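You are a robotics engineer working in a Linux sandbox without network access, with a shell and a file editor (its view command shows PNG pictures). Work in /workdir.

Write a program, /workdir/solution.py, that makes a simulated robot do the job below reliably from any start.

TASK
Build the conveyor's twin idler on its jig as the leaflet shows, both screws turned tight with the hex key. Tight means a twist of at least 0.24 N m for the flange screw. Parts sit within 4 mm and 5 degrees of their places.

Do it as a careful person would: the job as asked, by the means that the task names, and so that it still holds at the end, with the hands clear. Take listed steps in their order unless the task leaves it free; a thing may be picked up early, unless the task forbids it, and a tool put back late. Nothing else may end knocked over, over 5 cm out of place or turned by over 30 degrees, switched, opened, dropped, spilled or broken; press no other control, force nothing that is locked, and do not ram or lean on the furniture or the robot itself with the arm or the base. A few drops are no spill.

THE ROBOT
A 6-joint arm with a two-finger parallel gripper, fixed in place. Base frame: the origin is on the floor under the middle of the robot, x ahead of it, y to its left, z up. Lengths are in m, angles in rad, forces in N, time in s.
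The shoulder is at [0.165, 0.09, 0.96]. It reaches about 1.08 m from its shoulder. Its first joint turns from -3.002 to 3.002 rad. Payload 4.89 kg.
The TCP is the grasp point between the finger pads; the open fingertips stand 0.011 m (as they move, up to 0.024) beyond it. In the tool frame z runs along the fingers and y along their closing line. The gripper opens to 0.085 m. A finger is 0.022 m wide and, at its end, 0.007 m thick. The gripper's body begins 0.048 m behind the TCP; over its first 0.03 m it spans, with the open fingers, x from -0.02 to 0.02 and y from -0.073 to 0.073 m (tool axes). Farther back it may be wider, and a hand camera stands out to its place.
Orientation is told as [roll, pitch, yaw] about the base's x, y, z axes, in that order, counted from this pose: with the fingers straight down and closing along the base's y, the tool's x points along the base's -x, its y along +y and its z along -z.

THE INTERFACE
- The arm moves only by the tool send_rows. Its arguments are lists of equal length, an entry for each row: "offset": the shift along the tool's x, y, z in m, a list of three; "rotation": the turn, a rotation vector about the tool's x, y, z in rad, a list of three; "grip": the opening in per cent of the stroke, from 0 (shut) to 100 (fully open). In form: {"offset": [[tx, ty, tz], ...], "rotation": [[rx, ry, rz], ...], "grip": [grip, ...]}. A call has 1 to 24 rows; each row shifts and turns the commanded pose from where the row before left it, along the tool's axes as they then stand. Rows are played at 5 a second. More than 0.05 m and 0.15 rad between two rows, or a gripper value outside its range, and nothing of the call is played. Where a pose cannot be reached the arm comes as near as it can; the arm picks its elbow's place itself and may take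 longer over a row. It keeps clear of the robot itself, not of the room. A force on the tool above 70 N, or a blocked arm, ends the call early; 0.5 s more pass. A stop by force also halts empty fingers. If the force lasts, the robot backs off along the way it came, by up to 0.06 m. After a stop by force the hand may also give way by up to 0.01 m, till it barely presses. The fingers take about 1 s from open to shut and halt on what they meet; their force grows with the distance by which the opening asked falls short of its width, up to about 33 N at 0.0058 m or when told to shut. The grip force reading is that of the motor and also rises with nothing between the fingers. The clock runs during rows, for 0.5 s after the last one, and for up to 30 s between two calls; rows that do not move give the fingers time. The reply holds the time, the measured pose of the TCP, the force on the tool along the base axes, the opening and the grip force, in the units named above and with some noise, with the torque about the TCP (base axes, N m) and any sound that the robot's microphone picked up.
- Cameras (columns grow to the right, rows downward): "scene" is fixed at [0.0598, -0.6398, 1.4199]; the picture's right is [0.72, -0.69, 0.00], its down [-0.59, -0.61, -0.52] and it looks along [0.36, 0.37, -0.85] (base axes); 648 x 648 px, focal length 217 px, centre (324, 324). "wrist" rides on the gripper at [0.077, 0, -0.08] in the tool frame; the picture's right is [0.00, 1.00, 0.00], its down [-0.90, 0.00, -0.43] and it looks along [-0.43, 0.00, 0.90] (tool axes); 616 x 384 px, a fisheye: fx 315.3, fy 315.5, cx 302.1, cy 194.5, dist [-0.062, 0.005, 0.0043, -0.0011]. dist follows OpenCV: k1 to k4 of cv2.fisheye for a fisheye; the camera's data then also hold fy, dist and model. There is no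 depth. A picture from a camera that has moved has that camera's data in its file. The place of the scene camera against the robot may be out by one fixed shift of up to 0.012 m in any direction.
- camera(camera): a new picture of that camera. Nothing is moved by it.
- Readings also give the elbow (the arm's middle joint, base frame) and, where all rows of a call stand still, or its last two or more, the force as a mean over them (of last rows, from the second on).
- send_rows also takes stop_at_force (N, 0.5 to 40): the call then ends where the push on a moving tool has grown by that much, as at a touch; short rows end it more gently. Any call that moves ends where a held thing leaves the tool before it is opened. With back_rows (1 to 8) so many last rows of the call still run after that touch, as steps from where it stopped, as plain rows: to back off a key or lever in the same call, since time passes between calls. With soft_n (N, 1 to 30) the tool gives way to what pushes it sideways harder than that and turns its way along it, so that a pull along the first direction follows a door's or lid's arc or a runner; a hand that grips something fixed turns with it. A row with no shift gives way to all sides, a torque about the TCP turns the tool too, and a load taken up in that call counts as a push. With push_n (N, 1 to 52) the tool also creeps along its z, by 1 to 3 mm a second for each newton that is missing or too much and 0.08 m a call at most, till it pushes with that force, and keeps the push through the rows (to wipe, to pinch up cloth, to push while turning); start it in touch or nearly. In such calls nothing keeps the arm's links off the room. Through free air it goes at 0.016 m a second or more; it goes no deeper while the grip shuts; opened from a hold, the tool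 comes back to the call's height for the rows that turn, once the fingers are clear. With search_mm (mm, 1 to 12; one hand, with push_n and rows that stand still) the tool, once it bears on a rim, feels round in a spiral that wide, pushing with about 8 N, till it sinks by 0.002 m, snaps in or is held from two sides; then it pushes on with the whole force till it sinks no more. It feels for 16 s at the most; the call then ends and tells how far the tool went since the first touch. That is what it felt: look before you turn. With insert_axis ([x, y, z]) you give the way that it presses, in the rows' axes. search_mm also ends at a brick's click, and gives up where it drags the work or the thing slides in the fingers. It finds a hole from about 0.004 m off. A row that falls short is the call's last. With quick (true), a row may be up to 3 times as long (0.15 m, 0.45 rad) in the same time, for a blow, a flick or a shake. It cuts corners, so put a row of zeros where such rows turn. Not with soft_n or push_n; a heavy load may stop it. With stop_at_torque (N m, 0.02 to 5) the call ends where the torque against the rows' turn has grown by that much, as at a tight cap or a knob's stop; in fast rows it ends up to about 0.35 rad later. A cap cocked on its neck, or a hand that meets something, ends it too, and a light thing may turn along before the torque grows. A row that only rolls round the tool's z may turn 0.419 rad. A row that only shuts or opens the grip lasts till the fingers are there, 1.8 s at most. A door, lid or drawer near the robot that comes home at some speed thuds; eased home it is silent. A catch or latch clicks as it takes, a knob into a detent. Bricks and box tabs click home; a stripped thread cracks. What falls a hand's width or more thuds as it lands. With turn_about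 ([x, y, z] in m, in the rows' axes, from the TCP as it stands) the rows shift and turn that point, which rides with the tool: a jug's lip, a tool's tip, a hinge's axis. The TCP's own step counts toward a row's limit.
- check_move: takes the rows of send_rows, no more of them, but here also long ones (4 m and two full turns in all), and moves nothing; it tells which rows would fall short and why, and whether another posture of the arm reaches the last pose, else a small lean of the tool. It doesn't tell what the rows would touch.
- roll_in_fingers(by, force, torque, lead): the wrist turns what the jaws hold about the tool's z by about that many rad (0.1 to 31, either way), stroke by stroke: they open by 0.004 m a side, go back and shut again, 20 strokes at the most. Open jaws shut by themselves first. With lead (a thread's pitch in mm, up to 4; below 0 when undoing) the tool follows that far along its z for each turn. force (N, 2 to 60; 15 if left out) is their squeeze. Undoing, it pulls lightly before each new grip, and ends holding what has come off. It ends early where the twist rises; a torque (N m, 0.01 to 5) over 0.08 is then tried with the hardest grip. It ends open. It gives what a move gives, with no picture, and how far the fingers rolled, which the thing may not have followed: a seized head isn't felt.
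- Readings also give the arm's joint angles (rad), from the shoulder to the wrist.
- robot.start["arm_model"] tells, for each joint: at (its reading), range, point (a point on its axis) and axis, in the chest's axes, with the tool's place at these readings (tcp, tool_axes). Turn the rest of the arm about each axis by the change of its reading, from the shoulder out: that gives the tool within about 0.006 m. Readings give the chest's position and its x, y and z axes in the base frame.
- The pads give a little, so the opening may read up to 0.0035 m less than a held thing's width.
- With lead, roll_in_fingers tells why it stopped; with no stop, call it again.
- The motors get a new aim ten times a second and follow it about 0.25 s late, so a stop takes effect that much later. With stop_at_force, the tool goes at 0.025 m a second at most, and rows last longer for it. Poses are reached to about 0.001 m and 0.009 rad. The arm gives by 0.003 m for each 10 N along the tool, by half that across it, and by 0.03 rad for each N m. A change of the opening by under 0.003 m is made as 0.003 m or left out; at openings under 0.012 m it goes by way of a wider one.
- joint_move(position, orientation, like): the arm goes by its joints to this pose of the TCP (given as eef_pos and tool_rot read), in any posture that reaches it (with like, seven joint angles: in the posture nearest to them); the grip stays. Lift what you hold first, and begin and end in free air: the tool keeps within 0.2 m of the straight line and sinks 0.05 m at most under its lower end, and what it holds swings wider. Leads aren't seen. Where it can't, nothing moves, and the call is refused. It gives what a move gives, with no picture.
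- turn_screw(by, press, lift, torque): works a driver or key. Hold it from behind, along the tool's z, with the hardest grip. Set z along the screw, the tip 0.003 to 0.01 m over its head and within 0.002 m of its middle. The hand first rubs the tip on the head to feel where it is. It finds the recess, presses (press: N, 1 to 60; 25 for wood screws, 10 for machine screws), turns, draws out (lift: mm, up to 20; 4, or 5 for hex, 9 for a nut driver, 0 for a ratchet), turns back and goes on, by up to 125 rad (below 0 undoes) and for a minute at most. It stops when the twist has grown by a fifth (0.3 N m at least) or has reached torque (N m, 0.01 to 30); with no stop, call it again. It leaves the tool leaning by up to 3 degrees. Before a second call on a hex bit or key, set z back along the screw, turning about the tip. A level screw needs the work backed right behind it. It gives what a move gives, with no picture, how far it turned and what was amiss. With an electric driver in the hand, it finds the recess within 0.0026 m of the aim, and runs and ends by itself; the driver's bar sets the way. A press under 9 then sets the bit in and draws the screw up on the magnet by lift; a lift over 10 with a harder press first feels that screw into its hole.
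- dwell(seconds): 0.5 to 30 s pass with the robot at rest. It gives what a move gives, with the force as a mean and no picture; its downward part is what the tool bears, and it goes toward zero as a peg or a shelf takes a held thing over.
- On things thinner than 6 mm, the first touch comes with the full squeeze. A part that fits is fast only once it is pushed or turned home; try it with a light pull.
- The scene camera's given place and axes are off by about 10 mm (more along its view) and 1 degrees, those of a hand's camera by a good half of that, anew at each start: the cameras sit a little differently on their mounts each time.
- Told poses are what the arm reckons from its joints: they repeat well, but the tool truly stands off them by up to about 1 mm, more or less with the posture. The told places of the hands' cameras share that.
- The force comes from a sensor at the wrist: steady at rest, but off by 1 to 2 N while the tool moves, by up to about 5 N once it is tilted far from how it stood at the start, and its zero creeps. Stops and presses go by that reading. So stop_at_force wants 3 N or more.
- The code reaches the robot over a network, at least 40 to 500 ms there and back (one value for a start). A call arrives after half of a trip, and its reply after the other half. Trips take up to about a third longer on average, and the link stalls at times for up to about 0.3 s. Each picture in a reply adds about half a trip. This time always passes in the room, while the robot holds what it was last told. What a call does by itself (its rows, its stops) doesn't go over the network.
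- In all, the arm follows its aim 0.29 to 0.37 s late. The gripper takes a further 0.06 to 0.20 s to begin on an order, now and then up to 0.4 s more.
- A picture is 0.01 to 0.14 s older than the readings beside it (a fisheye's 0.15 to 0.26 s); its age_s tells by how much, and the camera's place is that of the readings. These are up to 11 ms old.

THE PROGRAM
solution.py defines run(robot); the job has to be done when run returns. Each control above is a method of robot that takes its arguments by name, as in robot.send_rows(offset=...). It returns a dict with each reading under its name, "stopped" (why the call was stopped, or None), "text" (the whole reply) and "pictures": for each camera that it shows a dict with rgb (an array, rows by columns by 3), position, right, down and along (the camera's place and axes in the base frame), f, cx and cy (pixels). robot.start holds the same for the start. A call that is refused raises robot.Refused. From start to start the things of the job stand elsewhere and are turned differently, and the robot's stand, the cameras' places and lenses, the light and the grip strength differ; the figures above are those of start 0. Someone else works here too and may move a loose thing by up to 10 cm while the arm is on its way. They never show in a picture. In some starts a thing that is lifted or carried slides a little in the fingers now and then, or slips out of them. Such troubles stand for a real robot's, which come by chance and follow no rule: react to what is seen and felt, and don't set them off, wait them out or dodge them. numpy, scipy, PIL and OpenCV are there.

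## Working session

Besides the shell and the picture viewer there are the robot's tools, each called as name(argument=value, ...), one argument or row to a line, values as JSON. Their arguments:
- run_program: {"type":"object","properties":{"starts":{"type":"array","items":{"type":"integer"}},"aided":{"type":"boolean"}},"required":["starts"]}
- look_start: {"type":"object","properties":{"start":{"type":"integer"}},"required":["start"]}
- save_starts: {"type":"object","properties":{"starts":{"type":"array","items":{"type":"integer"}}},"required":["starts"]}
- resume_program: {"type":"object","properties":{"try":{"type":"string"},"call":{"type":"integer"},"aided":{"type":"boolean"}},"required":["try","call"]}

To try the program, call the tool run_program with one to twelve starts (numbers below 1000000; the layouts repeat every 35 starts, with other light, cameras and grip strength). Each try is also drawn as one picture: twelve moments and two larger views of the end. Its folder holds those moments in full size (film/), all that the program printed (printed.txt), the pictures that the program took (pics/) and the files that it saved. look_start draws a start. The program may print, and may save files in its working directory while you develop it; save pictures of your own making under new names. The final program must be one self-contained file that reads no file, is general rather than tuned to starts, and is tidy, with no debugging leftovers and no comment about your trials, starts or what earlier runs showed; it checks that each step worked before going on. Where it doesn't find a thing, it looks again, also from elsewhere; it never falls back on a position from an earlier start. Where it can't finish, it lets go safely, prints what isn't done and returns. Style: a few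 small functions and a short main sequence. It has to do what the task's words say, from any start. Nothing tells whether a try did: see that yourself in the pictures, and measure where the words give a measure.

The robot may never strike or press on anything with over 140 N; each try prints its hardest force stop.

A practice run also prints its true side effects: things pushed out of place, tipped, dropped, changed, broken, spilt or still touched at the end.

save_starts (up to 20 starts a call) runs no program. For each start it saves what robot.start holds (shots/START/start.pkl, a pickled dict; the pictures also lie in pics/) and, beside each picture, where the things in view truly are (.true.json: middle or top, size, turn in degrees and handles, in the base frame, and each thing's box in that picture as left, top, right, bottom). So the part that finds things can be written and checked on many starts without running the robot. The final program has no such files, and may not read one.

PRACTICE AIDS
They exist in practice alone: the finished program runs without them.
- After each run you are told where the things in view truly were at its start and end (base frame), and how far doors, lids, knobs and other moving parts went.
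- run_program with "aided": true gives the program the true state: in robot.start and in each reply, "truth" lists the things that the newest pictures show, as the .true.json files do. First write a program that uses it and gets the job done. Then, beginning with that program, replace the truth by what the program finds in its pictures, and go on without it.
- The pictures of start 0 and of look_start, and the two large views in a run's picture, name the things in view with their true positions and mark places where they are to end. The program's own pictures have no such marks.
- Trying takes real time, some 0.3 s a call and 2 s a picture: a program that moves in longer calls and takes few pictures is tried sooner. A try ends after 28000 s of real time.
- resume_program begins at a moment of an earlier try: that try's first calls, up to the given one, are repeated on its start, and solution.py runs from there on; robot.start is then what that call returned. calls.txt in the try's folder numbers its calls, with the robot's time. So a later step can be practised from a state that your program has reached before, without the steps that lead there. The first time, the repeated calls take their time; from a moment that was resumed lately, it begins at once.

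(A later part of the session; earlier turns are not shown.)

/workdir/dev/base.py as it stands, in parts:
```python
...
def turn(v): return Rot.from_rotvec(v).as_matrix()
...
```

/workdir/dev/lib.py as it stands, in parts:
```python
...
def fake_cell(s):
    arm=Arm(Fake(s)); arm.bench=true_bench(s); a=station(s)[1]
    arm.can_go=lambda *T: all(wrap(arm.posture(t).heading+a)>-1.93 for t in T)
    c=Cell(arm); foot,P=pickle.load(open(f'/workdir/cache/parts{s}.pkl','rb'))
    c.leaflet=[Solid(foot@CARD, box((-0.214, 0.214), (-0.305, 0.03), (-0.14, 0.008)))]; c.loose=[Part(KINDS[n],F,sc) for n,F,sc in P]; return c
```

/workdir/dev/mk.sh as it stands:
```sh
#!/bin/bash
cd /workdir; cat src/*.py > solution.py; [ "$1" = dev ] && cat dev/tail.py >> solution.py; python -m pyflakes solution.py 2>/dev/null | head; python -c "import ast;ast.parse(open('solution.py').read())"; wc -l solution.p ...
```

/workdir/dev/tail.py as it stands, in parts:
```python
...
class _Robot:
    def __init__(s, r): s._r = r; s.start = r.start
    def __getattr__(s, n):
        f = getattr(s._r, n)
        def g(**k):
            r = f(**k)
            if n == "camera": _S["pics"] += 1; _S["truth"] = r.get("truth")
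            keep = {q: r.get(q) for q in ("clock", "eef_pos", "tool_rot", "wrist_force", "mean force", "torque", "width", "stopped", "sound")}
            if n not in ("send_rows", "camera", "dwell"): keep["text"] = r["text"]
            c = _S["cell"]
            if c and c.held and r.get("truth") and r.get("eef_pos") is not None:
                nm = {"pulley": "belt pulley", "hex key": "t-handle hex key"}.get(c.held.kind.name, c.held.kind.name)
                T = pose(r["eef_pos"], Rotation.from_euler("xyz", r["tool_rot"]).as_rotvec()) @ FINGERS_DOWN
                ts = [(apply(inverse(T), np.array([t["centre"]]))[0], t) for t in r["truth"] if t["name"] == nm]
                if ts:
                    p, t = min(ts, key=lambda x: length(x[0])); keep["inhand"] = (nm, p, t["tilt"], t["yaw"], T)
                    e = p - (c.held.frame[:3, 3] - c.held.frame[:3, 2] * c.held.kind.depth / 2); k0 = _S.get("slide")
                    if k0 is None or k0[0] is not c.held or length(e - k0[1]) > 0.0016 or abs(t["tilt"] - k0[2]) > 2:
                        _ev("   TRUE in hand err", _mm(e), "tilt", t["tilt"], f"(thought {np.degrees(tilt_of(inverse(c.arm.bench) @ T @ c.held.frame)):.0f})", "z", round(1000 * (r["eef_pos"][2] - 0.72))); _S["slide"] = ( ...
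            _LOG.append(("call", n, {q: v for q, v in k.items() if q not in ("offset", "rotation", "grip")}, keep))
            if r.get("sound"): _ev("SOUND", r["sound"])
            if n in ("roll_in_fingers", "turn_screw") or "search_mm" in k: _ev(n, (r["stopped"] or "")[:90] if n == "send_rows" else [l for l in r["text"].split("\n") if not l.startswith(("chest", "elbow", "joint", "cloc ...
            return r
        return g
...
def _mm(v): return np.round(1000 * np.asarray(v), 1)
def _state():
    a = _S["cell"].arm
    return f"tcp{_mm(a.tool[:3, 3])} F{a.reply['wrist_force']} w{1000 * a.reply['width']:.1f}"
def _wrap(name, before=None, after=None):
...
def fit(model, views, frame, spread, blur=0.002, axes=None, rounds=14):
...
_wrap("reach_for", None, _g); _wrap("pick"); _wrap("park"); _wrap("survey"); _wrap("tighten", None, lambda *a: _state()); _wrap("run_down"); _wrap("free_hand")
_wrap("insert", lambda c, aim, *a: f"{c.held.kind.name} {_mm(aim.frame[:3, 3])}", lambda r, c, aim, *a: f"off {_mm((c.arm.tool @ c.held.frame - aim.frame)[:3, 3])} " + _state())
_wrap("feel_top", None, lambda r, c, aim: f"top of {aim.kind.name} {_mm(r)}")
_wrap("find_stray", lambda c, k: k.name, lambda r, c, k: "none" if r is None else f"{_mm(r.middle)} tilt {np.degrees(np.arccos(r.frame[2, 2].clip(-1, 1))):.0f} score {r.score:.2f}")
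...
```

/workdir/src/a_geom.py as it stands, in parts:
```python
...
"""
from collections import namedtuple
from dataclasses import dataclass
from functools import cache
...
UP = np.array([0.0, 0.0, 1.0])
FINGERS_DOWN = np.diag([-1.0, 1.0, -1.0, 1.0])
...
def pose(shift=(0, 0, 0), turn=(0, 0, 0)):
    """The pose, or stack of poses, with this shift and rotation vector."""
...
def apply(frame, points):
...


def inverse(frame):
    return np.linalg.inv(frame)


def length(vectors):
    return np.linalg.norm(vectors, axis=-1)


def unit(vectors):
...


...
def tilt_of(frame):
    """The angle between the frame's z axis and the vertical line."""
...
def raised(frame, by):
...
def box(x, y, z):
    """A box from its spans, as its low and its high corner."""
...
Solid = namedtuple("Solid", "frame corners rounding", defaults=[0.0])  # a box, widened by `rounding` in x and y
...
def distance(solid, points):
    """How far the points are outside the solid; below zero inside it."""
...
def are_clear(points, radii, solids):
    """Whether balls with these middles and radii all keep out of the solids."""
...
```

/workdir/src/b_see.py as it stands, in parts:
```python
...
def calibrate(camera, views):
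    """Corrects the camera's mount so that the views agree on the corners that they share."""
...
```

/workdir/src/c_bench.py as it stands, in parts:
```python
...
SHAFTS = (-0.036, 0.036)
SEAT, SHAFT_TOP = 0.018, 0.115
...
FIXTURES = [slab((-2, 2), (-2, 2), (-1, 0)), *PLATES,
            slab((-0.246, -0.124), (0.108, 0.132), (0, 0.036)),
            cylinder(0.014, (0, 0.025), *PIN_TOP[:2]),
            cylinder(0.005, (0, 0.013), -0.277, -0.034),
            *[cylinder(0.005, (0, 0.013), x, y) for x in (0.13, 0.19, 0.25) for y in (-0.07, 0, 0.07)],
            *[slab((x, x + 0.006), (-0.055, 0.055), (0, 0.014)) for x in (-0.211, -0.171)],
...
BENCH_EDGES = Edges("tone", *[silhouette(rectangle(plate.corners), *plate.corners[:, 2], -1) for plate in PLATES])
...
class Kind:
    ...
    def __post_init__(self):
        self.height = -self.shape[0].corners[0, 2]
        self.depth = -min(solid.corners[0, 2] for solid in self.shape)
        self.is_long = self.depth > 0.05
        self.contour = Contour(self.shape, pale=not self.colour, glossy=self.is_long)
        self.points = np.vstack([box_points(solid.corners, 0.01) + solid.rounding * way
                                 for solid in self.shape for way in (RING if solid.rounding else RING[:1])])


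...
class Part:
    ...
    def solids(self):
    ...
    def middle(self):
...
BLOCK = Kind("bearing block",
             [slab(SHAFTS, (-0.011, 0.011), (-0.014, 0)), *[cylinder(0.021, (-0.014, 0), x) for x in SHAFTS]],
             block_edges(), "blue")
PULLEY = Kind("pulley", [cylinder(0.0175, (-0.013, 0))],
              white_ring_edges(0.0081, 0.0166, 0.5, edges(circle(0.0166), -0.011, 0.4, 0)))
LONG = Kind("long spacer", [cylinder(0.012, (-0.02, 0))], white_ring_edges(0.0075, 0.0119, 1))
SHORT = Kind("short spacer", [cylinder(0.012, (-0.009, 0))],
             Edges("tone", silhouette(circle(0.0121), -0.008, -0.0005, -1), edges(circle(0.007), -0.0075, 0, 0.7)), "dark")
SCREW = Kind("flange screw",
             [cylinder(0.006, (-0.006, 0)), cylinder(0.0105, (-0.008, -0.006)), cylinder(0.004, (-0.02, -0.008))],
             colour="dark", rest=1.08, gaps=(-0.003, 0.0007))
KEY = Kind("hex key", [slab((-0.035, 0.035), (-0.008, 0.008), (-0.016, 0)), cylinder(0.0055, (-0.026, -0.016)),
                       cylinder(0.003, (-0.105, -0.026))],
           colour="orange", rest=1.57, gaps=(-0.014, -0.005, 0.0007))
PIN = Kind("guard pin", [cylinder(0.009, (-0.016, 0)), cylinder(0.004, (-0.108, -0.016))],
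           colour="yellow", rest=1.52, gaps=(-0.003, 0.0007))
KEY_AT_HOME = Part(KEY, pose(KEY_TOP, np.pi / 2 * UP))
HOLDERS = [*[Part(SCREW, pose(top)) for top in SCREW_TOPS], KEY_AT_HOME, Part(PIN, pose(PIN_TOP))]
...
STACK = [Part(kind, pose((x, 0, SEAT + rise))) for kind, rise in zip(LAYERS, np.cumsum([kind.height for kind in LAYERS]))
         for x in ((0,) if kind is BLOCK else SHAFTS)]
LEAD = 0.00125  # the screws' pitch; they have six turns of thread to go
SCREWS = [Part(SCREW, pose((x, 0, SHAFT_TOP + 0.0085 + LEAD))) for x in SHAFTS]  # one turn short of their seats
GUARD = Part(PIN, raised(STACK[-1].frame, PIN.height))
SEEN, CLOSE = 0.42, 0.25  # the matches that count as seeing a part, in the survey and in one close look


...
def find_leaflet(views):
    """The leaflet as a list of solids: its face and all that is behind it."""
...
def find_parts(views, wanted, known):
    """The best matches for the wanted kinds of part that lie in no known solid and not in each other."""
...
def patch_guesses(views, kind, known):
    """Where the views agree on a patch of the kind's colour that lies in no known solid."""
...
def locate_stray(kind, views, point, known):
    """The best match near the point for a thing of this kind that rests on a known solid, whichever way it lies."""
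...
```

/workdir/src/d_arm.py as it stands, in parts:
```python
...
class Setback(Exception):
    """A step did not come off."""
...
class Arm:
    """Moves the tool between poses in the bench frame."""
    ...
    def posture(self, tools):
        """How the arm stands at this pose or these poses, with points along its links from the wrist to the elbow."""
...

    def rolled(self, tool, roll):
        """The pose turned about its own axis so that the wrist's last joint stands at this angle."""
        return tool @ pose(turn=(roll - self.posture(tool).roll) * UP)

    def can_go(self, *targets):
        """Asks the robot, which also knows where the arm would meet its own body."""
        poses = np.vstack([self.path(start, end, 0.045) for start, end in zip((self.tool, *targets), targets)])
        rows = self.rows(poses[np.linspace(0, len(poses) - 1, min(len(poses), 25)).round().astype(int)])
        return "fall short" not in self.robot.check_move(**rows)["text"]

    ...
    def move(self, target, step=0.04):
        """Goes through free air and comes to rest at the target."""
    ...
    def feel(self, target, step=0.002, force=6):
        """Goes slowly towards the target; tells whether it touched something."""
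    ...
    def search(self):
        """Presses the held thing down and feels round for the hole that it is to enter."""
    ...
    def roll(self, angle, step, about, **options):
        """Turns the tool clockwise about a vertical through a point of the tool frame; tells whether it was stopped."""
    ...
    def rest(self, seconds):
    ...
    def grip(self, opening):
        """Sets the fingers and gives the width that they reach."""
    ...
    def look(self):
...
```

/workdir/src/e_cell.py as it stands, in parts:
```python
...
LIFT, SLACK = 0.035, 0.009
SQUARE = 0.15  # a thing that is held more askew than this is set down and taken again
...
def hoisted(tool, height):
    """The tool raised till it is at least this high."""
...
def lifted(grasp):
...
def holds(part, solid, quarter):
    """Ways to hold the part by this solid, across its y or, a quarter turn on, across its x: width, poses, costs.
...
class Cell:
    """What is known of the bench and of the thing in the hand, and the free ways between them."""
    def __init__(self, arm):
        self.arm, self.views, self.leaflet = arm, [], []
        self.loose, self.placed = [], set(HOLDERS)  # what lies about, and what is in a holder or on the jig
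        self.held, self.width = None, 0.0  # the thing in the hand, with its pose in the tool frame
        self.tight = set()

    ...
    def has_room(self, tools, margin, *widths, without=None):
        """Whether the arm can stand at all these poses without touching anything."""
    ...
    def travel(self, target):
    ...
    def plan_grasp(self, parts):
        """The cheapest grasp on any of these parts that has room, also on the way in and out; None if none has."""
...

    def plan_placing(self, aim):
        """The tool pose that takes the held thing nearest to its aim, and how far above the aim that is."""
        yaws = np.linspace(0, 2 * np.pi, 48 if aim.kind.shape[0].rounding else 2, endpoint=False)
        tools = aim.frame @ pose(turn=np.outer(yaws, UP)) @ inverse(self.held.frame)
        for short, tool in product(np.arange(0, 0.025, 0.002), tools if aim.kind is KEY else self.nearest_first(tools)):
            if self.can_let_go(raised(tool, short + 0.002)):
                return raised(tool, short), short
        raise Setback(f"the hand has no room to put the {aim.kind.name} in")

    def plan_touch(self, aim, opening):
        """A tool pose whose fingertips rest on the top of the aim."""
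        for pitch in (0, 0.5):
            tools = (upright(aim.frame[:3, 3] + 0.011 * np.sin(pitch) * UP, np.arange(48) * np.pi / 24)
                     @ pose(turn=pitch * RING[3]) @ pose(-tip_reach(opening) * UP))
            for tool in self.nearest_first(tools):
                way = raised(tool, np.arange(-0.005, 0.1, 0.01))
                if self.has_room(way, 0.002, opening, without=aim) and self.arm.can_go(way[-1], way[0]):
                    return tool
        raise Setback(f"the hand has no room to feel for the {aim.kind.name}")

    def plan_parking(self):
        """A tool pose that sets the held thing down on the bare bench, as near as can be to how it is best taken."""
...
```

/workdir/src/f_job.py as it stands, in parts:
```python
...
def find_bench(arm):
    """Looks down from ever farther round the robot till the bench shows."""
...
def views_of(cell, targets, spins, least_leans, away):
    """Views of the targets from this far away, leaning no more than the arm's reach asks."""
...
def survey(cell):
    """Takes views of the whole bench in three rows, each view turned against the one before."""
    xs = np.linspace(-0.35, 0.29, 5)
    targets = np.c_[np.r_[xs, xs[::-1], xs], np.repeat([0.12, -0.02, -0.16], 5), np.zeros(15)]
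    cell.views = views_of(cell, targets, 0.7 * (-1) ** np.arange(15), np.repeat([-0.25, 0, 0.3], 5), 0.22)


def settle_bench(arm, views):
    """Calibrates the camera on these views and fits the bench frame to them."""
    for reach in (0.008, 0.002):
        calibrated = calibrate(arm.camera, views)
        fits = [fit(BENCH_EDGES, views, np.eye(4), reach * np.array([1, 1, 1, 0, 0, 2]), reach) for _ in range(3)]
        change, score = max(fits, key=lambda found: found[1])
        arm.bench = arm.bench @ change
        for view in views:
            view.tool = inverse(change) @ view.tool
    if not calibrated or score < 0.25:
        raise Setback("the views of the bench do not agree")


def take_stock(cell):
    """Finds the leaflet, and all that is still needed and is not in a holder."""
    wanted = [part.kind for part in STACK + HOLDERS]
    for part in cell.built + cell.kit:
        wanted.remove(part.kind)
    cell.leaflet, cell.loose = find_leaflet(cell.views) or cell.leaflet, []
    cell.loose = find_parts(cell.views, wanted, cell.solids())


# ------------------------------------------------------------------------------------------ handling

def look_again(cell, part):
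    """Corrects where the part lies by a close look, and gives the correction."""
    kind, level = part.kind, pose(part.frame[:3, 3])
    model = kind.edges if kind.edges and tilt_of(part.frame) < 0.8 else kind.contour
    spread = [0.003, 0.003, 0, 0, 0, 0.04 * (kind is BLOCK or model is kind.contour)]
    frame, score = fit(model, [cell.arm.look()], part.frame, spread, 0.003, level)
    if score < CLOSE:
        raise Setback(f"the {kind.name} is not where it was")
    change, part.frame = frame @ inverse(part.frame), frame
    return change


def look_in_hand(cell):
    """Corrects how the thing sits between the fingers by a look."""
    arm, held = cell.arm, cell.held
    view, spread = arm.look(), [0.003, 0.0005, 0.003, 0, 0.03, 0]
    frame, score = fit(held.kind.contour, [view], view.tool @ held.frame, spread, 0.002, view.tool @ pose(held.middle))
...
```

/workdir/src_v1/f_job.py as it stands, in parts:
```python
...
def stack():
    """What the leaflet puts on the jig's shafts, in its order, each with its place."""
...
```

```bash
cd /workdir
python - <<'E'
p='src/f_job.py'; s=open(p).read()
s=s.replace('''    cell.views = views_of(cell, targets, 0.7 * (-1) ** np.arange(15), np.repeat([-0.25, 0, 0.3], 5), 0.22)
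''','''    cell.spin = -cell.spin
    cell.views = views_of(cell, targets, cell.spin * (-1) ** np.arange(15), np.repeat([-0.25, 0, 0.3], 5), 0.22)
''').replace("each view turned against the one before.","each turned against the one before and against last time.")
s=s[:s.index("def settle_bench")]+'''def settle_bench(arm, views):
    """Calibrates the camera on these views and fits the bench frame to them; tells whether they agree."""
    for reach in (0.008, 0.002):
        calibrated = calibrate(arm.camera, views)
        fits = [fit(BENCH_EDGES, views, np.eye(4), reach * np.array([1, 1, 1, 0, 0, 2]), reach) for _ in range(3)]
        change, score = max(fits, key=lambda found: found[1])
        arm.bench = arm.bench @ change
        for view in views:
            view.tool = inverse(change) @ view.tool
    return calibrated and score > 0.25


def examine(cell, guess):
    """Looks closely from four sides at a thing that may lie anyhow; None if it is not there."""
    cell.loose.append(guess)
    views = views_of(cell, [guess.middle] * 4, (-2.2, -0.75, 0.75, 2.2), [0] * 4, 0.1)
    cell.loose.remove(guess)
    part = locate_stray(guess.kind, views or cell.views, guess.middle, cell.solids())
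    return part if part.score > STRAY else None


def find_stray(cell, kind):
    """A thing of this kind that has fallen and lies anywhere on the bench; None if there is none."""
    known = cell.solids()
    guesses = [locate_stray(kind, cell.views, point, known) for point in patch_guesses(cell.views, kind, known)]
    guesses = sorted(guesses, key=lambda part: -part.score)[:3]
    parts = [examine(cell, part) for part in guesses if part.score > max(CLOSE, guesses[0].score - 0.12)]
    return max(filter(None, parts), key=lambda part: part.score, default=None)


def missing(cell):
    """The kinds of the things whose whereabouts are not known."""
    return Counter(part.kind for part in STACK + HOLDERS) - Counter(part.kind for part in (*cell.placed, *cell.loose))


def take_stock(cell):
    """Finds the leaflet and all that is still needed: flat on the bench, back in its holder, or fallen."""
    cell.leaflet, cell.loose = find_leaflet(cell.views) or cell.leaflet, []
    cell.loose = find_parts(cell.views, missing(cell).elements(), cell.solids())
    for home in HOLDERS:
        if home not in cell.placed and missing(cell)[home.kind]:
            is_there(cell, home)
    for kind in missing(cell).elements():
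        cell.loose += filter(None, [find_stray(cell, kind)])


def learn_bench(cell):
    find_bench(cell.arm)
    for _ in range(3):
        survey(cell)
        if settle_bench(cell.arm, cell.views):
            return take_stock(cell)
    raise Setback("the views of the bench do not agree")


def look_again(cell, part):
    """Corrects where the part lies by a close look, and gives the correction."""
    kind, level = part.kind, pose(part.frame[:3, 3])
    model = kind.edges if kind.edges and tilt_of(part.frame) < 0.8 else kind.contour
    spread = [0.003, 0.003, 0, 0, 0, 0.04 * (kind is BLOCK)]
    frame, score = fit(model, [cell.arm.look()], part.frame, spread, 0.003, level)
    if score < CLOSE:
        raise Setback(f"the {kind.name} is not where it was")
    change, part.frame = frame @ inverse(part.frame), frame
    return change


def feel_top(cell, aim):
    """Feels for the aim's top with the fingertips; gives how far above its place that is, or None."""
    arm = cell.arm
    arm.opening = 0.018 if aim.kind in (PULLEY, SHORT, LONG) else 0.0  # astride the shaft, or shut
    tool = cell.plan_touch(aim, arm.opening)
    cell.travel(hoisted(raised(tool, 0.02), SHAFT_TOP + 0.035))
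    rise = (arm.tool - tool)[2, 3] if arm.feel(raised(tool, -0.006), 0.005) else None
    arm.move(raised(arm.tool, 0.02), 0.01)
    return rise


def is_there(cell, aim):
    """Feels whether a thing is in this place, and notes it if so."""
    rise = feel_top(cell, aim)
    if rise is None or abs(rise) > 0.003:
        return False
    cell.placed.add(aim)
    return True


# ------------------------------------------------------------------------------------------ handling

def reach_for(cell, parts):
    """Brings the open fingers over the part that is easiest to take, and gives the grasp."""
    for _ in range(3):
        grasp = cell.plan_grasp(parts)
        if grasp is None:
            break
        cell.arm.opening = grasp.opening
        cell.travel(lifted(grasp))
        if grasp.part in HOLDERS:
            return grasp
        tool = look_again(cell, grasp.part) @ grasp.tool
        if length((tool - grasp.tool)[:3, 3]) < 0.0025:
            return grasp._replace(tool=tool)
    raise Setback("what is needed next was not found in a place where the hand has room")


def has_hold(cell):
    return cell.held is not None and cell.arm.reply["width"] > cell.width - 0.004


def check_hold(cell):
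    if not has_hold(cell):
        raise Setback(f"the {cell.held.kind.name} has slipped out of the fingers")


def pick(cell, parts):
    """Takes one of these parts and lifts it; gives it as it lay."""
    arm, grasp = cell.arm, reach_for(cell, parts)
    part = grasp.part
    cell.placed.discard(part)
    arm.feel(grasp.tool, 0.004)
    if length((arm.tool - grasp.tool)[:3, 3]) > 0.004 or abs(arm.grip(0) - grasp.width + 0.001) > 0.004:
        raise Setback(f"the fingers did not get hold of the {part.kind.name}")
    cell.loose = [other for other in cell.loose if other is not part]
    cell.held, cell.width = Part(part.kind, inverse(grasp.tool) @ part.frame), arm.reply["width"]
    cell.held.frame[[0, 2], 3] = (inverse(arm.tool) @ part.frame)[[0, 2], 3]
    arm.move(lifted(grasp), 0.01)
    check_hold(cell)
    return part


def let_go(cell):
    arm = cell.arm
    arm.grip(arm.reply["width"] + SLACK)
    cell.held = None
    arm.move(raised(arm.tool, 0.04), 0.015)


def park(cell):
    """Sets the held thing down on the bare bench, and gives it as it lies there."""
    arm, tool = cell.arm, cell.plan_parking()
    part = Part(cell.held.kind, tool @ cell.held.frame)
    cell.travel(raised(tool, 0.025))
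    check_hold(cell)
    arm.feel(raised(tool, -0.004), force=4)
    let_go(cell)
    if not (part.kind.edges and tilt_of(part.frame) < 0.3) and not (part := examine(cell, part)):
        raise Setback("what was set down has rolled away")
    cell.loose.append(part)
    return part


def insert(cell, aim):
    """Lowers the held thing onto its shaft or into its hole, as far as the hand can take it, and lets go."""
    arm, foot = cell.arm, aim.frame[:3, 3] * (1 - UP)
    mouth = max(solid.corners[1, 2] for solid in FIXTURES if distance(solid, foot) < 0.04)
    depth = mouth + aim.kind.depth - aim.frame[2, 3]
    tool, short = cell.plan_placing(aim, depth - 0.003)
    deepest, enough = tool[2, 3] - 0.008 * (short == 0), tool[2, 3] + min(0.008, 0.6 * (depth - short))
    for aside in (0, 0.006, -0.006):
        cell.travel(pose(aside * unit(tool[:3, 0] * (1 - UP)) + (depth - short + 0.016) * UP) @ tool)
        for searching in (False, True, True):
            check_hold(cell)
            if searching:
                arm.search()
            arm.feel(raised(arm.tool, deepest - arm.tool[2, 3]), force=10)
            check_hold(cell)
            if arm.tool[2, 3] < enough:
                return let_go(cell)
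    raise Setback(f"the {aim.kind.name} does not go into its place")


def set_down(cell):
    """Puts the held thing into a free holder if it goes in, else onto the bench; gives it as it is there."""
    for home in HOLDERS:
        if home.kind is cell.held.kind and home not in cell.placed:
            with suppress(Setback):
                insert(cell, home)
                cell.placed.add(home)
                return home
    check_hold(cell)
    return park(cell)


def free_hand(cell):
    """Puts away what the hand still holds, and draws it up."""
    cell.arm.rest(1)
    if has_hold(cell):
        set_down(cell)
    else:
        let_go(cell)
    cell.loose += [home for home in HOLDERS if home not in cell.placed]  # things may have fallen back into them


def clear_jig(cell):
    """Moves loose parts out of the way of the stack."""
    zone = Solid(np.eye(4), box(SHAFTS, (0, 0), (SEAT - 0.002, 1)), 0.025)
    while in_way := [part for part in cell.loose if not are_clear(apply(part.frame, part.kind.points), 0, [zone])]:
        pick(cell, in_way)
        set_down(cell)


def take(cell, kind):
    """Gets a thing of this kind squarely into the hand; one that comes up askew is set down and taken again."""
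    clear_jig(cell)
    parts = [part for part in cell.loose + [home for home in HOLDERS if home in cell.placed] if part.kind is kind]
    for _ in range(4):
        part, held = pick(cell, parts), cell.held
        if part in HOLDERS or kind.edges and tilt_of(held.frame) < SQUARE and length(held.middle[:2]) < 0.015:
            return
        parts = [set_down(cell)]
    raise Setback(f"the {kind.name} cannot be held squarely")


# ------------------------------------------------------------------------------------------- the job

def put(cell, aim):
    if not cell.held:
        take(cell, aim.kind)
    insert(cell, aim)


def turns_left(cell, screw):
    """Feels how high the screw stands, and gives how many turns it is from its seat."""
    rise = feel_top(cell, screw)
    if rise is None:
        raise Setback("the screw is not felt in its shaft")
    return (screw.frame[2, 3] + rise - SEATED) / LEAD


def is_down(cell, screw):
    return turns_left(cell, screw) < 2.2


def run_down(cell, screw):
    """Spins the loose screw in with the fingertips till about one turn is left for the key."""
    arm, screw.frame = cell.arm, raised(screw.frame, SEATED + LEAD - screw.frame[2, 3])
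    turns = turns_left(cell, screw) - 1
    arm.grip(0.022)
    arm.feel(raised(arm.tool, -0.02 - SCREW.height + 0.001), 0.004)
    arm.reply = arm.robot.roll_in_fingers(by=np.clip(2 * np.pi * turns, 0.1, 31), force=15, torque=0.05, lead=1000 * LEAD)
    arm.opening = arm.reply["width"]
    let_go(cell)


def twist(arm):
    """The torque with which the work resists a clockwise turn, read at rest."""
    arm.rest(0.5)
    return arm.reply["torque"][2]


def pull_tight(cell, idle, axis):
    """Turns the key on in small steps; tells whether the screw came tight before the wrist ran out of turn."""
    arm = cell.arm
    while twist(arm) - idle < TIGHT:
        if arm.posture(arm.tool).roll > 2.95:
            return False
        arm.roll(0.035, 0.04, axis)
        check_hold(cell)
    return True


def tighten(cell, screw):
    """Turns the screw with the key, stroke by stroke, till it is tight."""
    arm, over = cell.arm, raised(screw.frame, KEY.depth)
    if not cell.held:
        take(cell, KEY)
    for _ in range(3):
        key = cell.held.frame
        tool = over @ pose(turn=(arm.posture(over @ inverse(key)).roll + 2.9) * UP) @ inverse(key)
        cell.travel(raised(tool, 0.016))
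        idle = twist(arm)
        check_hold(cell)
        arm.feel(raised(tool, -0.008), force=4)
        key[2, 3] += max(0, (arm.tool - tool)[2, 3])  # a touch that comes early shows that the key has slid
        if arm.roll(5.4, 0.15, key[:3, 3], push_n=6, stop_at_torque=0.12) and pull_tight(cell, idle, key[:3, 3]):
            cell.tight.add(screw)
        check_hold(cell)
        arm.roll(-0.05, 0.05, key[:3, 3])
        arm.move(raised(arm.tool, 0.02), 0.005)
        if screw in cell.tight:
            return
    raise Setback("the key does not turn the screw tight")


def is_tight(cell, screw):
    return screw in cell.tight


def persist(cell, step, is_done, aim):
    """Does a step till its check holds. Before each new attempt it frees the hand and looks the bench over afresh."""
    for attempt in range(8):
        try:
            if attempt:
                free_hand(cell)
                if is_done(cell, aim):
                    return
                survey(cell)
                take_stock(cell)
            step(cell, aim)
            if is_done(cell, aim):
                return
        except Setback as setback:
            print(f"Setback: {setback}")
    raise Setback("too many setbacks")


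def leaflet_steps():
    """The job in the leaflet's order: what to do, how to tell that it is done, and where."""
    screws = [Part(SCREW, pose((x, 0, SEATED + 6 * LEAD))) for x in SHAFTS]
    return [*[(put, is_there, aim) for aim in STACK],
            *[step for screw in screws for step in ((put, is_there, screw), (run_down, is_down, screw))],
            *[(tighten, is_tight, screw) for screw in screws],
            (put, is_there, KEY_AT_HOME),
            (put, is_there, Part(PIN, raised(STACK[-1].frame, PIN.height)))]


def run(robot):
    cell, steps = Cell(Arm(robot)), leaflet_steps()
    try:
        learn_bench(cell)
        while steps:
            persist(cell, *steps[0])
            steps.pop(0)
    except (Setback, robot.Refused) as reason:
        print(f"Stopped: {reason}. Not done:", ", ".join(f"{step.__name__} {aim.kind.name}" for step, _, aim in steps))
    with suppress(Setback, robot.Refused):
        free_hand(cell)
'''
open(p,'w').write(s)

p='src/e_cell.py'; s=open(p).read()
s=s.replace("self.arm, self.views, self.leaflet = arm, [], []","self.arm, self.views, self.spin, self.leaflet = arm, [], -0.7, []")
s=s.replace("def plan_placing(self, aim):","def plan_placing(self, aim, most):").replace("and how far above the aim that is.","and how far short that is, at most `most`.")
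s=s.replace("product(np.arange(0, 0.025, 0.002), tools if","product(np.arange(0, min(most, 0.025), 0.002), tools if")
open(p,'w').write(s)
p='src/c_bench.py'; s=open(p).read()
s=s.replace('''LEAD = 0.00125  # the screws' pitch; they have six turns of thread to go
SCREWS = [Part(SCREW, pose((x, 0, SHAFT_TOP + 0.0085 + LEAD))) for x in SHAFTS]  # one turn short of their seats
GUARD = Part(PIN, raised(STACK[-1].frame, PIN.height))
SEEN, CLOSE = 0.42, 0.25  # the matches that count as seeing a part, in the survey and in one close look
''','''SEATED, LEAD = 0.1235, 0.00125  # the top of a seated screw, and the pitch of its six turns of thread
TIGHT = 0.36  # the twist, in N m, to which the screws are pulled: half as much again as the job asks
SEEN, CLOSE, STRAY = 0.42, 0.25, 0.35  # the matches that count as seeing a part: in the survey, in one look, fallen
''')
s=s.replace('''        self.is_long = self.depth > 0.05\n''','').replace("glossy=self.is_long","glossy=self.depth > 0.05")
open(p,'w').write(s)
p='src/a_geom.py'; s=open(p).read()
s=s.replace("from collections import namedtuple\n","from collections import Counter, namedtuple\nfrom contextlib import suppress\n")
open(p,'w').write(s)
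p='src/d_arm.py'; s=open(p).read()
a=s.index("    def rolled("); b=s.index("    def can_go(")
open(p,'w').write(s[:a]+s[b:])
p='dev/tail.py'; s=open(p).read()
s=s.replace('''_wrap("feel_top", None, lambda r, c, aim: f"top of {aim.kind.name} {_mm(r)}")''','''_wrap("feel_top", None, lambda r, c, aim: f"top of {aim.kind.name} {r and _mm(r)}")''')
s=s.replace('''lambda r, c, aim, *a: f"off {_mm((c.arm.tool @ c.held.frame - aim.frame)[:3, 3])} " + _state())''','''None)
_wrap("let_go", lambda c: (f"{c.held.kind.name} at {_mm((c.arm.tool @ c.held.frame)[:3, 3])} " if c.held else "") + _state())
_wrap("examine", None, lambda r, c, k: "none" if r is None else f"{_mm(r.middle)} tilt {np.degrees(np.arccos(r.frame[2, 2].clip(-1, 1))):.0f} score {r.score:.2f}")''')
s=s.replace("    def __getattr__(s, n):\n        f = getattr(s._r, n)\n","    def __getattr__(s, n):\n        f = getattr(s._r, n)\n        if n == 'Refused': return f\n")
open(p,'w').write(s)
E
cat > dev/t_dry.py <<'E'
# offline dry run of the planner over the whole job
from lib import *
import sys
for s in range(int(sys.argv[1]),35,2):
    c=fake_cell(s); arm=c.arm; out=[]; t0=time.time()
    def at(tool,w):
        T=arm.bench@tool; arm.reply=dict(arm.reply,eef_pos=T[:3,3],tool_rot=Rotation.from_matrix((T@FINGERS_DOWN)[:3,:3]).as_euler('xyz'),width=w)
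    def pk(parts):
        g=c.plan_grasp(parts)
        if g is None: raise Setback('no grasp '+parts[0].kind.name)
        c.placed.discard(g.part); c.loose=[p for p in c.loose if p is not g.part]; c.held=Part(g.part.kind,inverse(g.tool)@g.part.frame); at(lifted(g),g.width-0.001); return g
    def prk():
        t=c.plan_parking(); p=Part(c.held.kind,t@c.held.frame); c.held=None; c.loose.append(p); at(raised(t,0.04),0.04); return p
    try:
        zone = Solid(np.eye(4), box(SHAFTS, (0, 0), (SEAT - 0.002, 1)), 0.025)
        while iw:=[p for p in c.loose if not are_clear(apply(p.frame,p.kind.points),0,[zone])]: pk(iw); prk(); out.append('clear')
        for step,_,aim in leaflet_steps():
            if step is run_down: aim.frame=raised(aim.frame,-5*LEAD); continue
            K=KEY if step is tighten else aim.kind
            if not c.held:
                parts=[p for p in c.loose+[h for h in HOLDERS if h in c.placed] if p.kind is K]
                for n in range(4):
                    g=pk(parts)
                    if g.part in HOLDERS:
                        if tilt_of(c.held.frame)>0.01 or abs(c.held.frame[0,3])>0.001: out.append(f'{K.name} askew {tilt_of(c.held.frame):.2f} x {c.held.frame[0,3]:.3f}')
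                        break
                    if tilt_of(c.held.frame)<SQUARE and length(c.held.middle[:2])<0.015: break
                    parts=[prk()]; out.append('p'+str(n))
            if step is tighten:
                over=raised(aim.frame,KEY.depth); key=c.held.frame
                tool = over @ pose(turn=(arm.posture(over @ inverse(key)).roll + 2.9) * UP) @ inverse(key)
                if abs(arm.posture(tool).roll+2.9)>0.02 or not c.has_room([tool@pose(turn=a*UP) for a in (0,1,2,3,4,5,5.8)],0.004,0.016): out.append('TIGHTEN?')
                if s<2: out.append(f'keyz {key[2,3]:.4f}')
                continue
            mouth=max(x.corners[1,2] for x in FIXTURES if distance(x,aim.frame[:3,3]*(1-UP))<0.04); depth=mouth+K.depth-aim.frame[2,3]
            t,short=c.plan_placing(aim,depth-0.003); at(t,0.03); c.held=None
            if short and aim not in STACK[1:3]: out.append(f'{K.name} short {short}')
            tt=c.plan_touch(aim,0.018 if K in (PULLEY,SHORT,LONG) else 0.0); c.placed.add(aim)
            if tilt_of(tt)>0.1 and aim not in STACK[1:3]: out.append(f'pitch {K.name}')
    except Setback as e: out.append('!! '+str(e))
    print(s,' '.join(out),f'{time.time()-t0:.0f}s',flush=True)
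E
dev/mk.sh dev; cd dev; export OMP_NUM_THREADS=1; timeout 570 python t_dry.py 0 > /tmp/a 2>&1 & timeout 570 python t_dry.py 1 > /tmp/b 2>&1; wait; cat /tmp/a /tmp/b | cut -c1-150 | tail -40
```

```text
1348 solution.py
0 !! the hand has no room to feel for the pulley 2s
2 clear !! the hand has no room to feel for the pulley 3s
4 !! the hand has no room to feel for the pulley 2s
6 !! the hand has no room to feel for the pulley 2s
8 !! the hand has no room to feel for the pulley 2s
10 clear !! the hand has no room to feel for the pulley 3s
12 !! the hand has no room to feel for the pulley 2s
14 clear !! the hand has no room to feel for the pulley 3s
16 !! the hand has no room to feel for the pulley 2s
18 !! the hand has no room to feel for the pulley 2s
20 !! the hand has no room to feel for the pulley 2s
22 !! the hand has no room to feel for the pulley 2s
24 !! the hand has no room to feel for the pulley 2s
26 !! the hand has no room to feel for the pulley 2s
28 !! the hand has no room to feel for the pulley 2s
30 !! the hand has no room to feel for the pulley 2s
32 !! the hand has no room to feel for the pulley 2s
34 !! the hand has no room to feel for the pulley 2s
1 !! the hand has no room to feel for the pulley 2s
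3 !! the hand has no room to feel for the pulley 2s
5 !! the hand has no room to feel for the pulley 2s
7 clear clear !! the hand has no room to feel for the pulley 4s
9 !! the hand has no room to feel for the pulley 2s
11 clear !! the hand has no room to feel for the pulley 3s
13 !! the hand has no room to feel for the pulley 2s
15 !! the hand has no room to feel for the pulley 2s
17 !! the hand has no room to feel for the pulley 2s
19 !! the hand has no room to feel for the pulley 2s
21 clear !! the hand has no room to feel for the pulley 3s
23 !! the hand has no room to feel for the pulley 2s
25 !! the hand has no room to feel for the pulley 2s
27 !! the hand has no room to feel for the pulley 2s
29 !! the hand has no room to feel for the pulley 2s
31 clear !! the hand has no room to feel for the pulley 5s
33 !! the hand has no room to feel for the pulley 2s
```

```bash
cd /workdir && sed -i 's/if self.has_room(way, 0.002, opening, without=aim)/if self.has_room(way, 0.002, opening + 0.006, without=aim)/' src/e_cell.py && cd dev; export OMP_NUM_THREADS=1; timeout 570 python t_dry.py 0 > /tmp/a 2>&1 & timeout 570 python t_dry.py 1 > /tmp/b 2>&1; wait; cat /tmp/a /tmp/b | cut -c1-150 | tail -40
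```

```text
0 p0 keyz -0.0061 keyz -0.0061 guard pin short 0.002 11s
2 clear p0 p0 p0 guard pin short 0.002 13s
4 p0 guard pin short 0.002 10s
6 p0 p0 p0 p0 guard pin short 0.002 17s
8 p0 p0 guard pin short 0.002 11s
10 clear p0 guard pin short 0.002 12s
12 p0 p0 p0 p0 guard pin short 0.002 11s
14 clear p0 p0 guard pin short 0.002 18s
16 p0 guard pin short 0.002 10s
18 guard pin short 0.002 11s
20 p0 p0 guard pin short 0.002 11s
22 p0 p0 p0 p0 guard pin short 0.002 10s
24 p0 p0 guard pin short 0.002 10s
26 p0 p0 guard pin short 0.002 10s
28 guard pin short 0.002 10s
30 guard pin short 0.002 10s
32 p0 p0 guard pin short 0.002 10s
34 p0 p0 p0 guard pin short 0.002 11s
1 p0 p0 keyz -0.0061 keyz -0.0061 guard pin short 0.002 11s
3 p0 p0 guard pin short 0.002 10s
5 p0 guard pin short 0.002 10s
7 clear clear p0 guard pin short 0.002 12s
9 p0 p0 guard pin short 0.002 12s
11 clear p0 p0 p0 guard pin short 0.002 10s
13 p0 guard pin short 0.002 9s
15 p0 p0 p0 p0 p0 guard pin short 0.002 12s
17 p0 p0 guard pin short 0.002 12s
19 p0 guard pin short 0.002 10s
21 clear p0 p0 guard pin short 0.002 11s
23 guard pin short 0.002 10s
25 p0 p0 guard pin short 0.002 12s
27 p0 p0 guard pin short 0.002 15s
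29 p0 guard pin short 0.002 10s
31 clear p0 guard pin short 0.002 13s
33 guard pin short 0.002 11s
```

```bash
cd /workdir && dev/mk.sh dev
```

```text
1348 solution.py
```

run_program(
  starts=[8,9,10,11,12,13],
  aided=true,
)

```text
start 8: the program ran to its end; ended at 1690 s after 1005 calls; force stops 0; side effects: none; picture: runs/022_start8/film.png
truly, at the start (base frame, m): bearing block middle [0.514, -0.32, 0.737], turned -62.0 degrees; belt pulley middle [0.681, -0.022, 0.726], turned -167.0 degrees; belt pulley middle [0.818, -0.18, 0.726], turned 6.0 degrees; short spacer middle [0.763, -0.244, 0.724], turned 124.0 degrees; short spacer middle [0.817, 0.017, 0.73], turned -33.0 degrees; belt pulley middle [0.942, 0.089, 0.726], turned 56.0 degrees; belt pulley middle [0.767, -0.032, 0.731], turned -63.0 degrees; long spacer middle [0.608, -0.044, 0.73], turned 101.0 degrees; long spacer middle [1.001, -0.045, 0.73], turned 129.0 degrees; belt pulley middle [0.912, -0.137, 0.726], turned 51.0 degrees; belt pulley middle [0.63, -0.176, 0.732], turned 176.0 degrees; bearing block middle [0.608, -0.406, 0.727], turned -97.0 degrees; guard pin middle [0.702, 0.062, 0.774], turned -135.0 degrees; flange screw middle [0.532, -0.129, 0.754], turned -135.0 degrees; flange screw middle [0.504, -0.158, 0.754], turned -135.0 degrees; t-handle hex key middle [0.469, -0.193, 0.776], turned -45.0 degrees
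truly, at the end (base frame, m): bearing block middle [0.717, -0.115, 0.745], turned -135.0 degrees; belt pulley middle [0.742, -0.09, 0.78], turned -166.0 degrees; belt pulley middle [0.742, -0.09, 0.758], turned -1.0 degrees; belt pulley middle [0.691, -0.141, 0.758], turned 51.0 degrees; belt pulley middle [0.691, -0.141, 0.78], turned 177.0 degrees; bearing block middle [0.717, -0.116, 0.826], turned -135.0 degrees; guard pin middle [0.717, -0.116, 0.795], turned -138.0 degrees; flange screw middle [0.691, -0.141, 0.833], turned -125.0 degrees; flange screw middle [0.742, -0.09, 0.833], turned -118.0 degrees; t-handle hex key middle [0.469, -0.191, 0.777], turned -45.0 degrees; leaflet middle [0.971, -0.301, 0.853], turned -129.0 degrees
Setback: the arm was stopped: stopped in row 5: the held thing left the tool; the commanded pose is now the measured one
Setback: the arm was stopped: stopped in row 5: the held thing left the tool; the commanded pose is now the measured one
Setback: the arm was stopped: stopped in row 5: the held thing left the tool; the commanded pose is now the measured one

start 9: the program ran to its end; ended at 1035 s after 716 calls; force stops 0; side effects: none; picture: runs/022_start9/film.png
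truly, at the start (base frame, m): bearing block middle [0.627, -0.374, 0.741], turned 32.0 degrees; belt pulley middle [0.802, -0.29, 0.726], turned 27.0 degrees; belt pulley middle [0.864, 0.055, 0.73], turned 26.0 degrees; short spacer middle [0.816, -0.184, 0.73], turned -84.0 degrees; short spacer middle [0.833, -0.337, 0.724], turned 13.0 degrees; belt pulley middle [0.666, -0.127, 0.726], turned -160.0 degrees; belt pulley middle [1.063, -0.125, 0.726], turned 133.0 degrees; long spacer middle [0.665, -0.265, 0.733], turned 92.0 degrees; long spacer middle [0.704, -0.44, 0.73], turned -97.0 degrees; belt pulley middle [0.982, 0.005, 0.726], turned -146.0 degrees; belt pulley middle [0.442, -0.319, 0.726], turned 58.0 degrees; bearing block middle [0.737, -0.35, 0.732], turned 135.0 degrees; guard pin middle [0.737, -0.045, 0.774], turned -135.0 degrees; flange screw middle [0.568, -0.236, 0.754], turned -135.0 degrees; flange screw middle [0.539, -0.264, 0.754], turned -135.0 degrees; t-handle hex key middle [0.504, -0.299, 0.776], turned -45.0 degrees
truly, at the end (base frame, m): bearing block middle [0.627, -0.374, 0.741], turned 32.0 degrees; belt pulley middle [0.777, -0.196, 0.758], turned 27.0 degrees; belt pulley middle [0.864, 0.055, 0.73], turned 26.0 degrees; short spacer middle [0.816, -0.184, 0.73], turned -84.0 degrees; short spacer middle [0.726, -0.247, 0.769], turned 21.0 degrees; belt pulley middle [0.726, -0.247, 0.758], turned -158.0 degrees; belt pulley middle [1.063, -0.125, 0.726], turned 133.0 degrees; long spacer middle [0.665, -0.265, 0.733], turned 92.0 degrees; long spacer middle [0.704, -0.44, 0.73], turned -97.0 degrees; belt pulley middle [0.982, 0.005, 0.726], turned -146.0 degrees; belt pulley middle [0.442, -0.319, 0.726],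 turned 58.0 degrees; bearing block middle [0.752, -0.221, 0.745], turned 45.0 degrees; guard pin middle [0.737, -0.045, 0.774], turned -135.0 degrees; leaflet middle [0.97, -0.421, 0.853], turned -139.0 degrees; t-handle hex key middle [0.504, -0.299, 0.776], turned -45.0 degrees
Setback: the short spacer is not where it was
Setback: what is needed next was not found in a place where the hand has room
Setback: what is needed next was not found in a place where the hand has room
Setback: the short spacer is not where it was
Setback: the short spacer is not where it was
Setback: the short spacer is not where it was
Setback: the short spacer is not where it was
Setback: the short spacer is not where it was
Stopped: too many setbacks. Not done: put short spacer, put pulley, put pulley, put long spacer, put long spacer, put pulley, put pulley, put bearing block, put flange screw, g flange screw, put flange screw, g flange screw, g flange screw, g flange screw, put hex key, put guard pin

start 10: the program ran to its end; ended at 1737 s after 1031 calls; force stops 0; side effects: none; picture: runs/022_start10/film.png
truly, at the start (base frame, m): bearing block middle [0.368, -0.518, 0.731], turned 47.0 degrees; belt pulley middle [0.648, -0.583, 0.732], turned 166.0 degrees; belt pulley middle [0.308, -0.681, 0.726], turned 168.0 degrees; short spacer middle [0.284, -0.581, 0.728], turned -171.0 degrees; short spacer middle [0.581, -0.622, 0.73], turned -152.0 degrees; belt pulley middle [0.67, -0.433, 0.726], turned -114.0 degrees; belt pulley middle [0.552, -0.451, 0.726], turned -88.0 degrees; long spacer middle [0.468, -0.405, 0.73], turned -119.0 degrees; long spacer middle [0.527, -0.704, 0.73], turned -10.0 degrees; belt pulley middle [0.412, -0.698,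 0.726], turned 25.0 degrees; belt pulley middle [0.098, -0.519, 0.732], turned -153.0 degrees; bearing block middle [0.089, -0.693, 0.73], turned -80.0 degrees; guard pin middle [0.49, -0.453, 0.774], turned -180.0 degrees; flange screw middle [0.235, -0.468, 0.754], turned -180.0 degrees; flange screw middle [0.195, -0.468, 0.754], turned -180.0 degrees; t-handle hex key middle [0.145, -0.468, 0.776], turned -90.0 degrees
truly, at the end (base frame, m): bearing block middle [0.375, -0.588, 0.826], turned 0.0 degrees; belt pulley middle [0.411, -0.588, 0.78], turned 168.0 degrees; belt pulley middle [0.411, -0.588, 0.758], turned 172.0 degrees; belt pulley middle [0.339, -0.588, 0.758], turned -112.0 degrees; belt pulley middle [0.339, -0.588, 0.78], turned -89.0 degrees; long spacer middle [0.411, -0.588, 0.797], turned -17.0 degrees; bearing block middle [0.375, -0.588, 0.745], turned 0.0 degrees; guard pin middle [0.375, -0.588, 0.795], turned 180.0 degrees; flange screw middle [0.339, -0.588, 0.833], turned -167.0 degrees; flange screw middle [0.411, -0.588, 0.833], turned -164.0 degrees; t-handle hex key middle [0.145, -0.469, 0.777], turned -90.0 degrees; leaflet middle [0.429, -0.863, 0.853], turned 174.0 degrees
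Setback: the arm was stopped: stopped in row 5: the held thing left the tool; the commanded pose is now the measured one
Setback: the arm was stopped: stopped in row 5: the held thing left the tool; the commanded pose is now the measured one

start 11: the program ran to its end; ended at 1569 s after 798 calls; force stops 0; side effects: none; picture: runs/022_start11/film.png
truly, at the start (base frame, m): bearing block middle [0.459, -0.301, 0.731], turned 170.0 degrees; belt pulley middle [1.06, -0.047, 0.726], turned 135.0 degrees; belt pulley middle [0.949, -0.084, 0.726], turned -85.0 degrees; short spacer middle [0.72, -0.029, 0.724], turned 85.0 degrees; short spacer middle [0.74, -0.214, 0.724], turned 128.0 degrees; belt pulley middle [0.979, 0.044, 0.729], turned -79.0 degrees; belt pulley middle [0.75, -0.137, 0.732], turned 148.0 degrees; long spacer middle [1.029, -0.003, 0.73], turned 82.0 degrees; long spacer middle [0.804, 0.184, 0.73], turned 98.0 degrees; belt pulley middle [0.897, -0.008, 0.732], turned 59.0 degrees; belt pulley middle [0.503, -0.072, 0.726], turned -101.0 degrees; bearing block middle [0.642, -0.078, 0.731], turned -4.0 degrees; guard pin middle [0.702, 0.062, 0.774], turned -135.0 degrees; flange screw middle [0.532, -0.129, 0.754], turned -135.0 degrees; flange screw middle [0.504, -0.158, 0.754], turned -135.0 degrees; t-handle hex key middle [0.469, -0.193, 0.776], turned -45.0 degrees
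truly, at the end (base frame, m): bearing block middle [0.716, -0.116, 0.826], turned -135.0 degrees; belt pulley middle [0.691, -0.141, 0.758], turned -79.0 degrees; belt pulley middle [0.742, -0.09, 0.758], turned 145.0 degrees; long spacer middle [0.691, -0.141, 0.797], turned 100.0 degrees; belt pulley middle [0.742, -0.09, 0.78], turned 29.0 degrees; belt pulley middle [0.691, -0.141, 0.78], turned -92.0 degrees; bearing block middle [0.716, -0.116, 0.745], turned 45.0 degrees; guard pin middle [0.716, -0.115, 0.795], turned -134.0 degrees; flange screw middle [0.691, -0.141, 0.833], turned -126.0 degrees; flange screw middle [0.742, -0.09, 0.833], turned -117.0 degrees; t-handle hex key middle [0.469, -0.193, 0.777], turned -45.0 degrees; leaflet middle [0.957, -0.323, 0.853], turned -145.0 degrees

start 12: the program ran to its end; ended at 1713 s after 932 calls; force stops 0; side effects: none; picture: runs/022_start12/film.png
truly, at the start (base frame, m): bearing block middle [0.388, -0.568, 0.727], turned -175.0 degrees; belt pulley middle [0.68, -0.544, 0.726], turned 44.0 degrees; belt pulley middle [0.639, -0.645, 0.732], turned 36.0 degrees; short spacer middle [0.453, -0.508, 0.724], turned -95.0 degrees; short spacer middle [0.463, -0.739, 0.728], turned -31.0 degrees; belt pulley middle [0.739, -0.654, 0.726], turned -81.0 degrees; belt pulley middle [0.534, -0.833, 0.726], turned 67.0 degrees; long spacer middle [0.712, -0.707, 0.734], turned -170.0 degrees; long spacer middle [0.627, -0.796, 0.734], turned 35.0 degrees; belt pulley middle [0.313, -0.65, 0.732], turned 123.0 degrees; belt pulley middle [0.422, -0.645, 0.732], turned -134.0 degrees; bearing block middle [0.492, -0.614, 0.731], turned 90.0 degrees; guard pin middle [0.54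, -0.553, 0.774], turned -180.0 degrees; flange screw middle [0.285, -0.568, 0.754], turned -180.0 degrees; flange screw middle [0.245, -0.568, 0.754], turned -180.0 degrees; teal plug middle [-0.12, -0.749, 0.727], turned 89.0 degrees
truly, at the end (base frame, m): bearing block middle [0.425, -0.688, 0.826], turned -180.0 degrees; belt pulley middle [0.461, -0.688, 0.758], turned 39.0 degrees; belt pulley middle [0.389, -0.688, 0.758], turned 32.0 degrees; long spacer middle [0.461, -0.688, 0.797], turned 48.0 degrees; belt pulley middle [0.389, -0.688, 0.78], turned 132.0 degrees; belt pulley middle [0.461, -0.688, 0.78], turned -168.0 degrees; bearing block middle [0.425, -0.688, 0.745], turned 180.0 degrees; guard pin middle [0.425, -0.688, 0.795], turned -177.0 degrees; flange screw middle [0.389, -0.688, 0.833], turned -164.0 degrees; flange screw middle [0.461, -0.688, 0.833], turned -177.0 degrees; t-handle hex key middle [0.196, -0.568, 0.777], turned -90.0 degrees; leaflet middle [0.425, -0.978, 0.853], turned 179.0 degrees
Setback: the key does not turn the screw tight

start 13: the program ran to its end; ended at 1494 s after 884 calls; force stops 0; side effects: none; picture: runs/022_start13/film.png
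truly, at the start (base frame, m): bearing block middle [0.302, -0.564, 0.739], turned -152.0 degrees; belt pulley middle [0.551, -0.426, 0.726], turned 74.0 degrees; belt pulley middle [0.434, -0.564, 0.732], turned 74.0 degrees; short spacer middle [0.476, -0.481, 0.724], turned -67.0 degrees; short spacer middle [0.582, -0.727, 0.724], turned 146.0 degrees; belt pulley middle [0.782, -0.739, 0.726], turned 71.0 degrees; belt pulley middle [0.42, -0.491, 0.729], turned -107.0 degrees; long spacer middle [0.8, -0.44, 0.73], turned -37.0 degrees; long spacer middle [0.524, -0.53, 0.73], turned 131.0 degrees; belt pulley middle [0.521, -0.687, 0.726], turned -89.0 degrees; belt pulley middle [0.411, -0.746, 0.726], turned 58.0 degrees; bearing block middle [0.227, -0.702, 0.73], turned -126.0 degrees; guard pin middle [0.64, -0.453, 0.774], turned -180.0 degrees; flange screw middle [0.385, -0.468, 0.754], turned -180.0 degrees; flange screw middle [0.345, -0.468, 0.754], turned -180.0 degrees; t-handle hex key middle [0.295, -0.468, 0.776], turned -90.0 degrees
truly, at the end (base frame, m): bearing block middle [0.525, -0.588, 0.826], turned -180.0 degrees; belt pulley middle [0.561, -0.588, 0.78], turned 73.0 degrees; belt pulley middle [0.489, -0.588, 0.78], turned 75.0 degrees; belt pulley middle [0.561, -0.588, 0.758], turned -93.0 degrees; belt pulley middle [0.489, -0.588, 0.758], turned 69.0 degrees; bearing block middle [0.525, -0.588, 0.745], turned -180.0 degrees; guard pin middle [0.526, -0.588, 0.795], turned -180.0 degrees; flange screw middle [0.489, -0.588, 0.833], turned -174.0 degrees; flange screw middle [0.561, -0.588, 0.833], turned -163.0 degrees; t-handle hex key middle [0.293, -0.466, 0.777], turned -90.0 degrees; leaflet middle [0.514, -0.901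, 0.853], turned -175.0 degrees
Setback: the short spacer is not where it was
Setback: the key does not turn the screw tight
Setback: the key does not turn the screw tight
```

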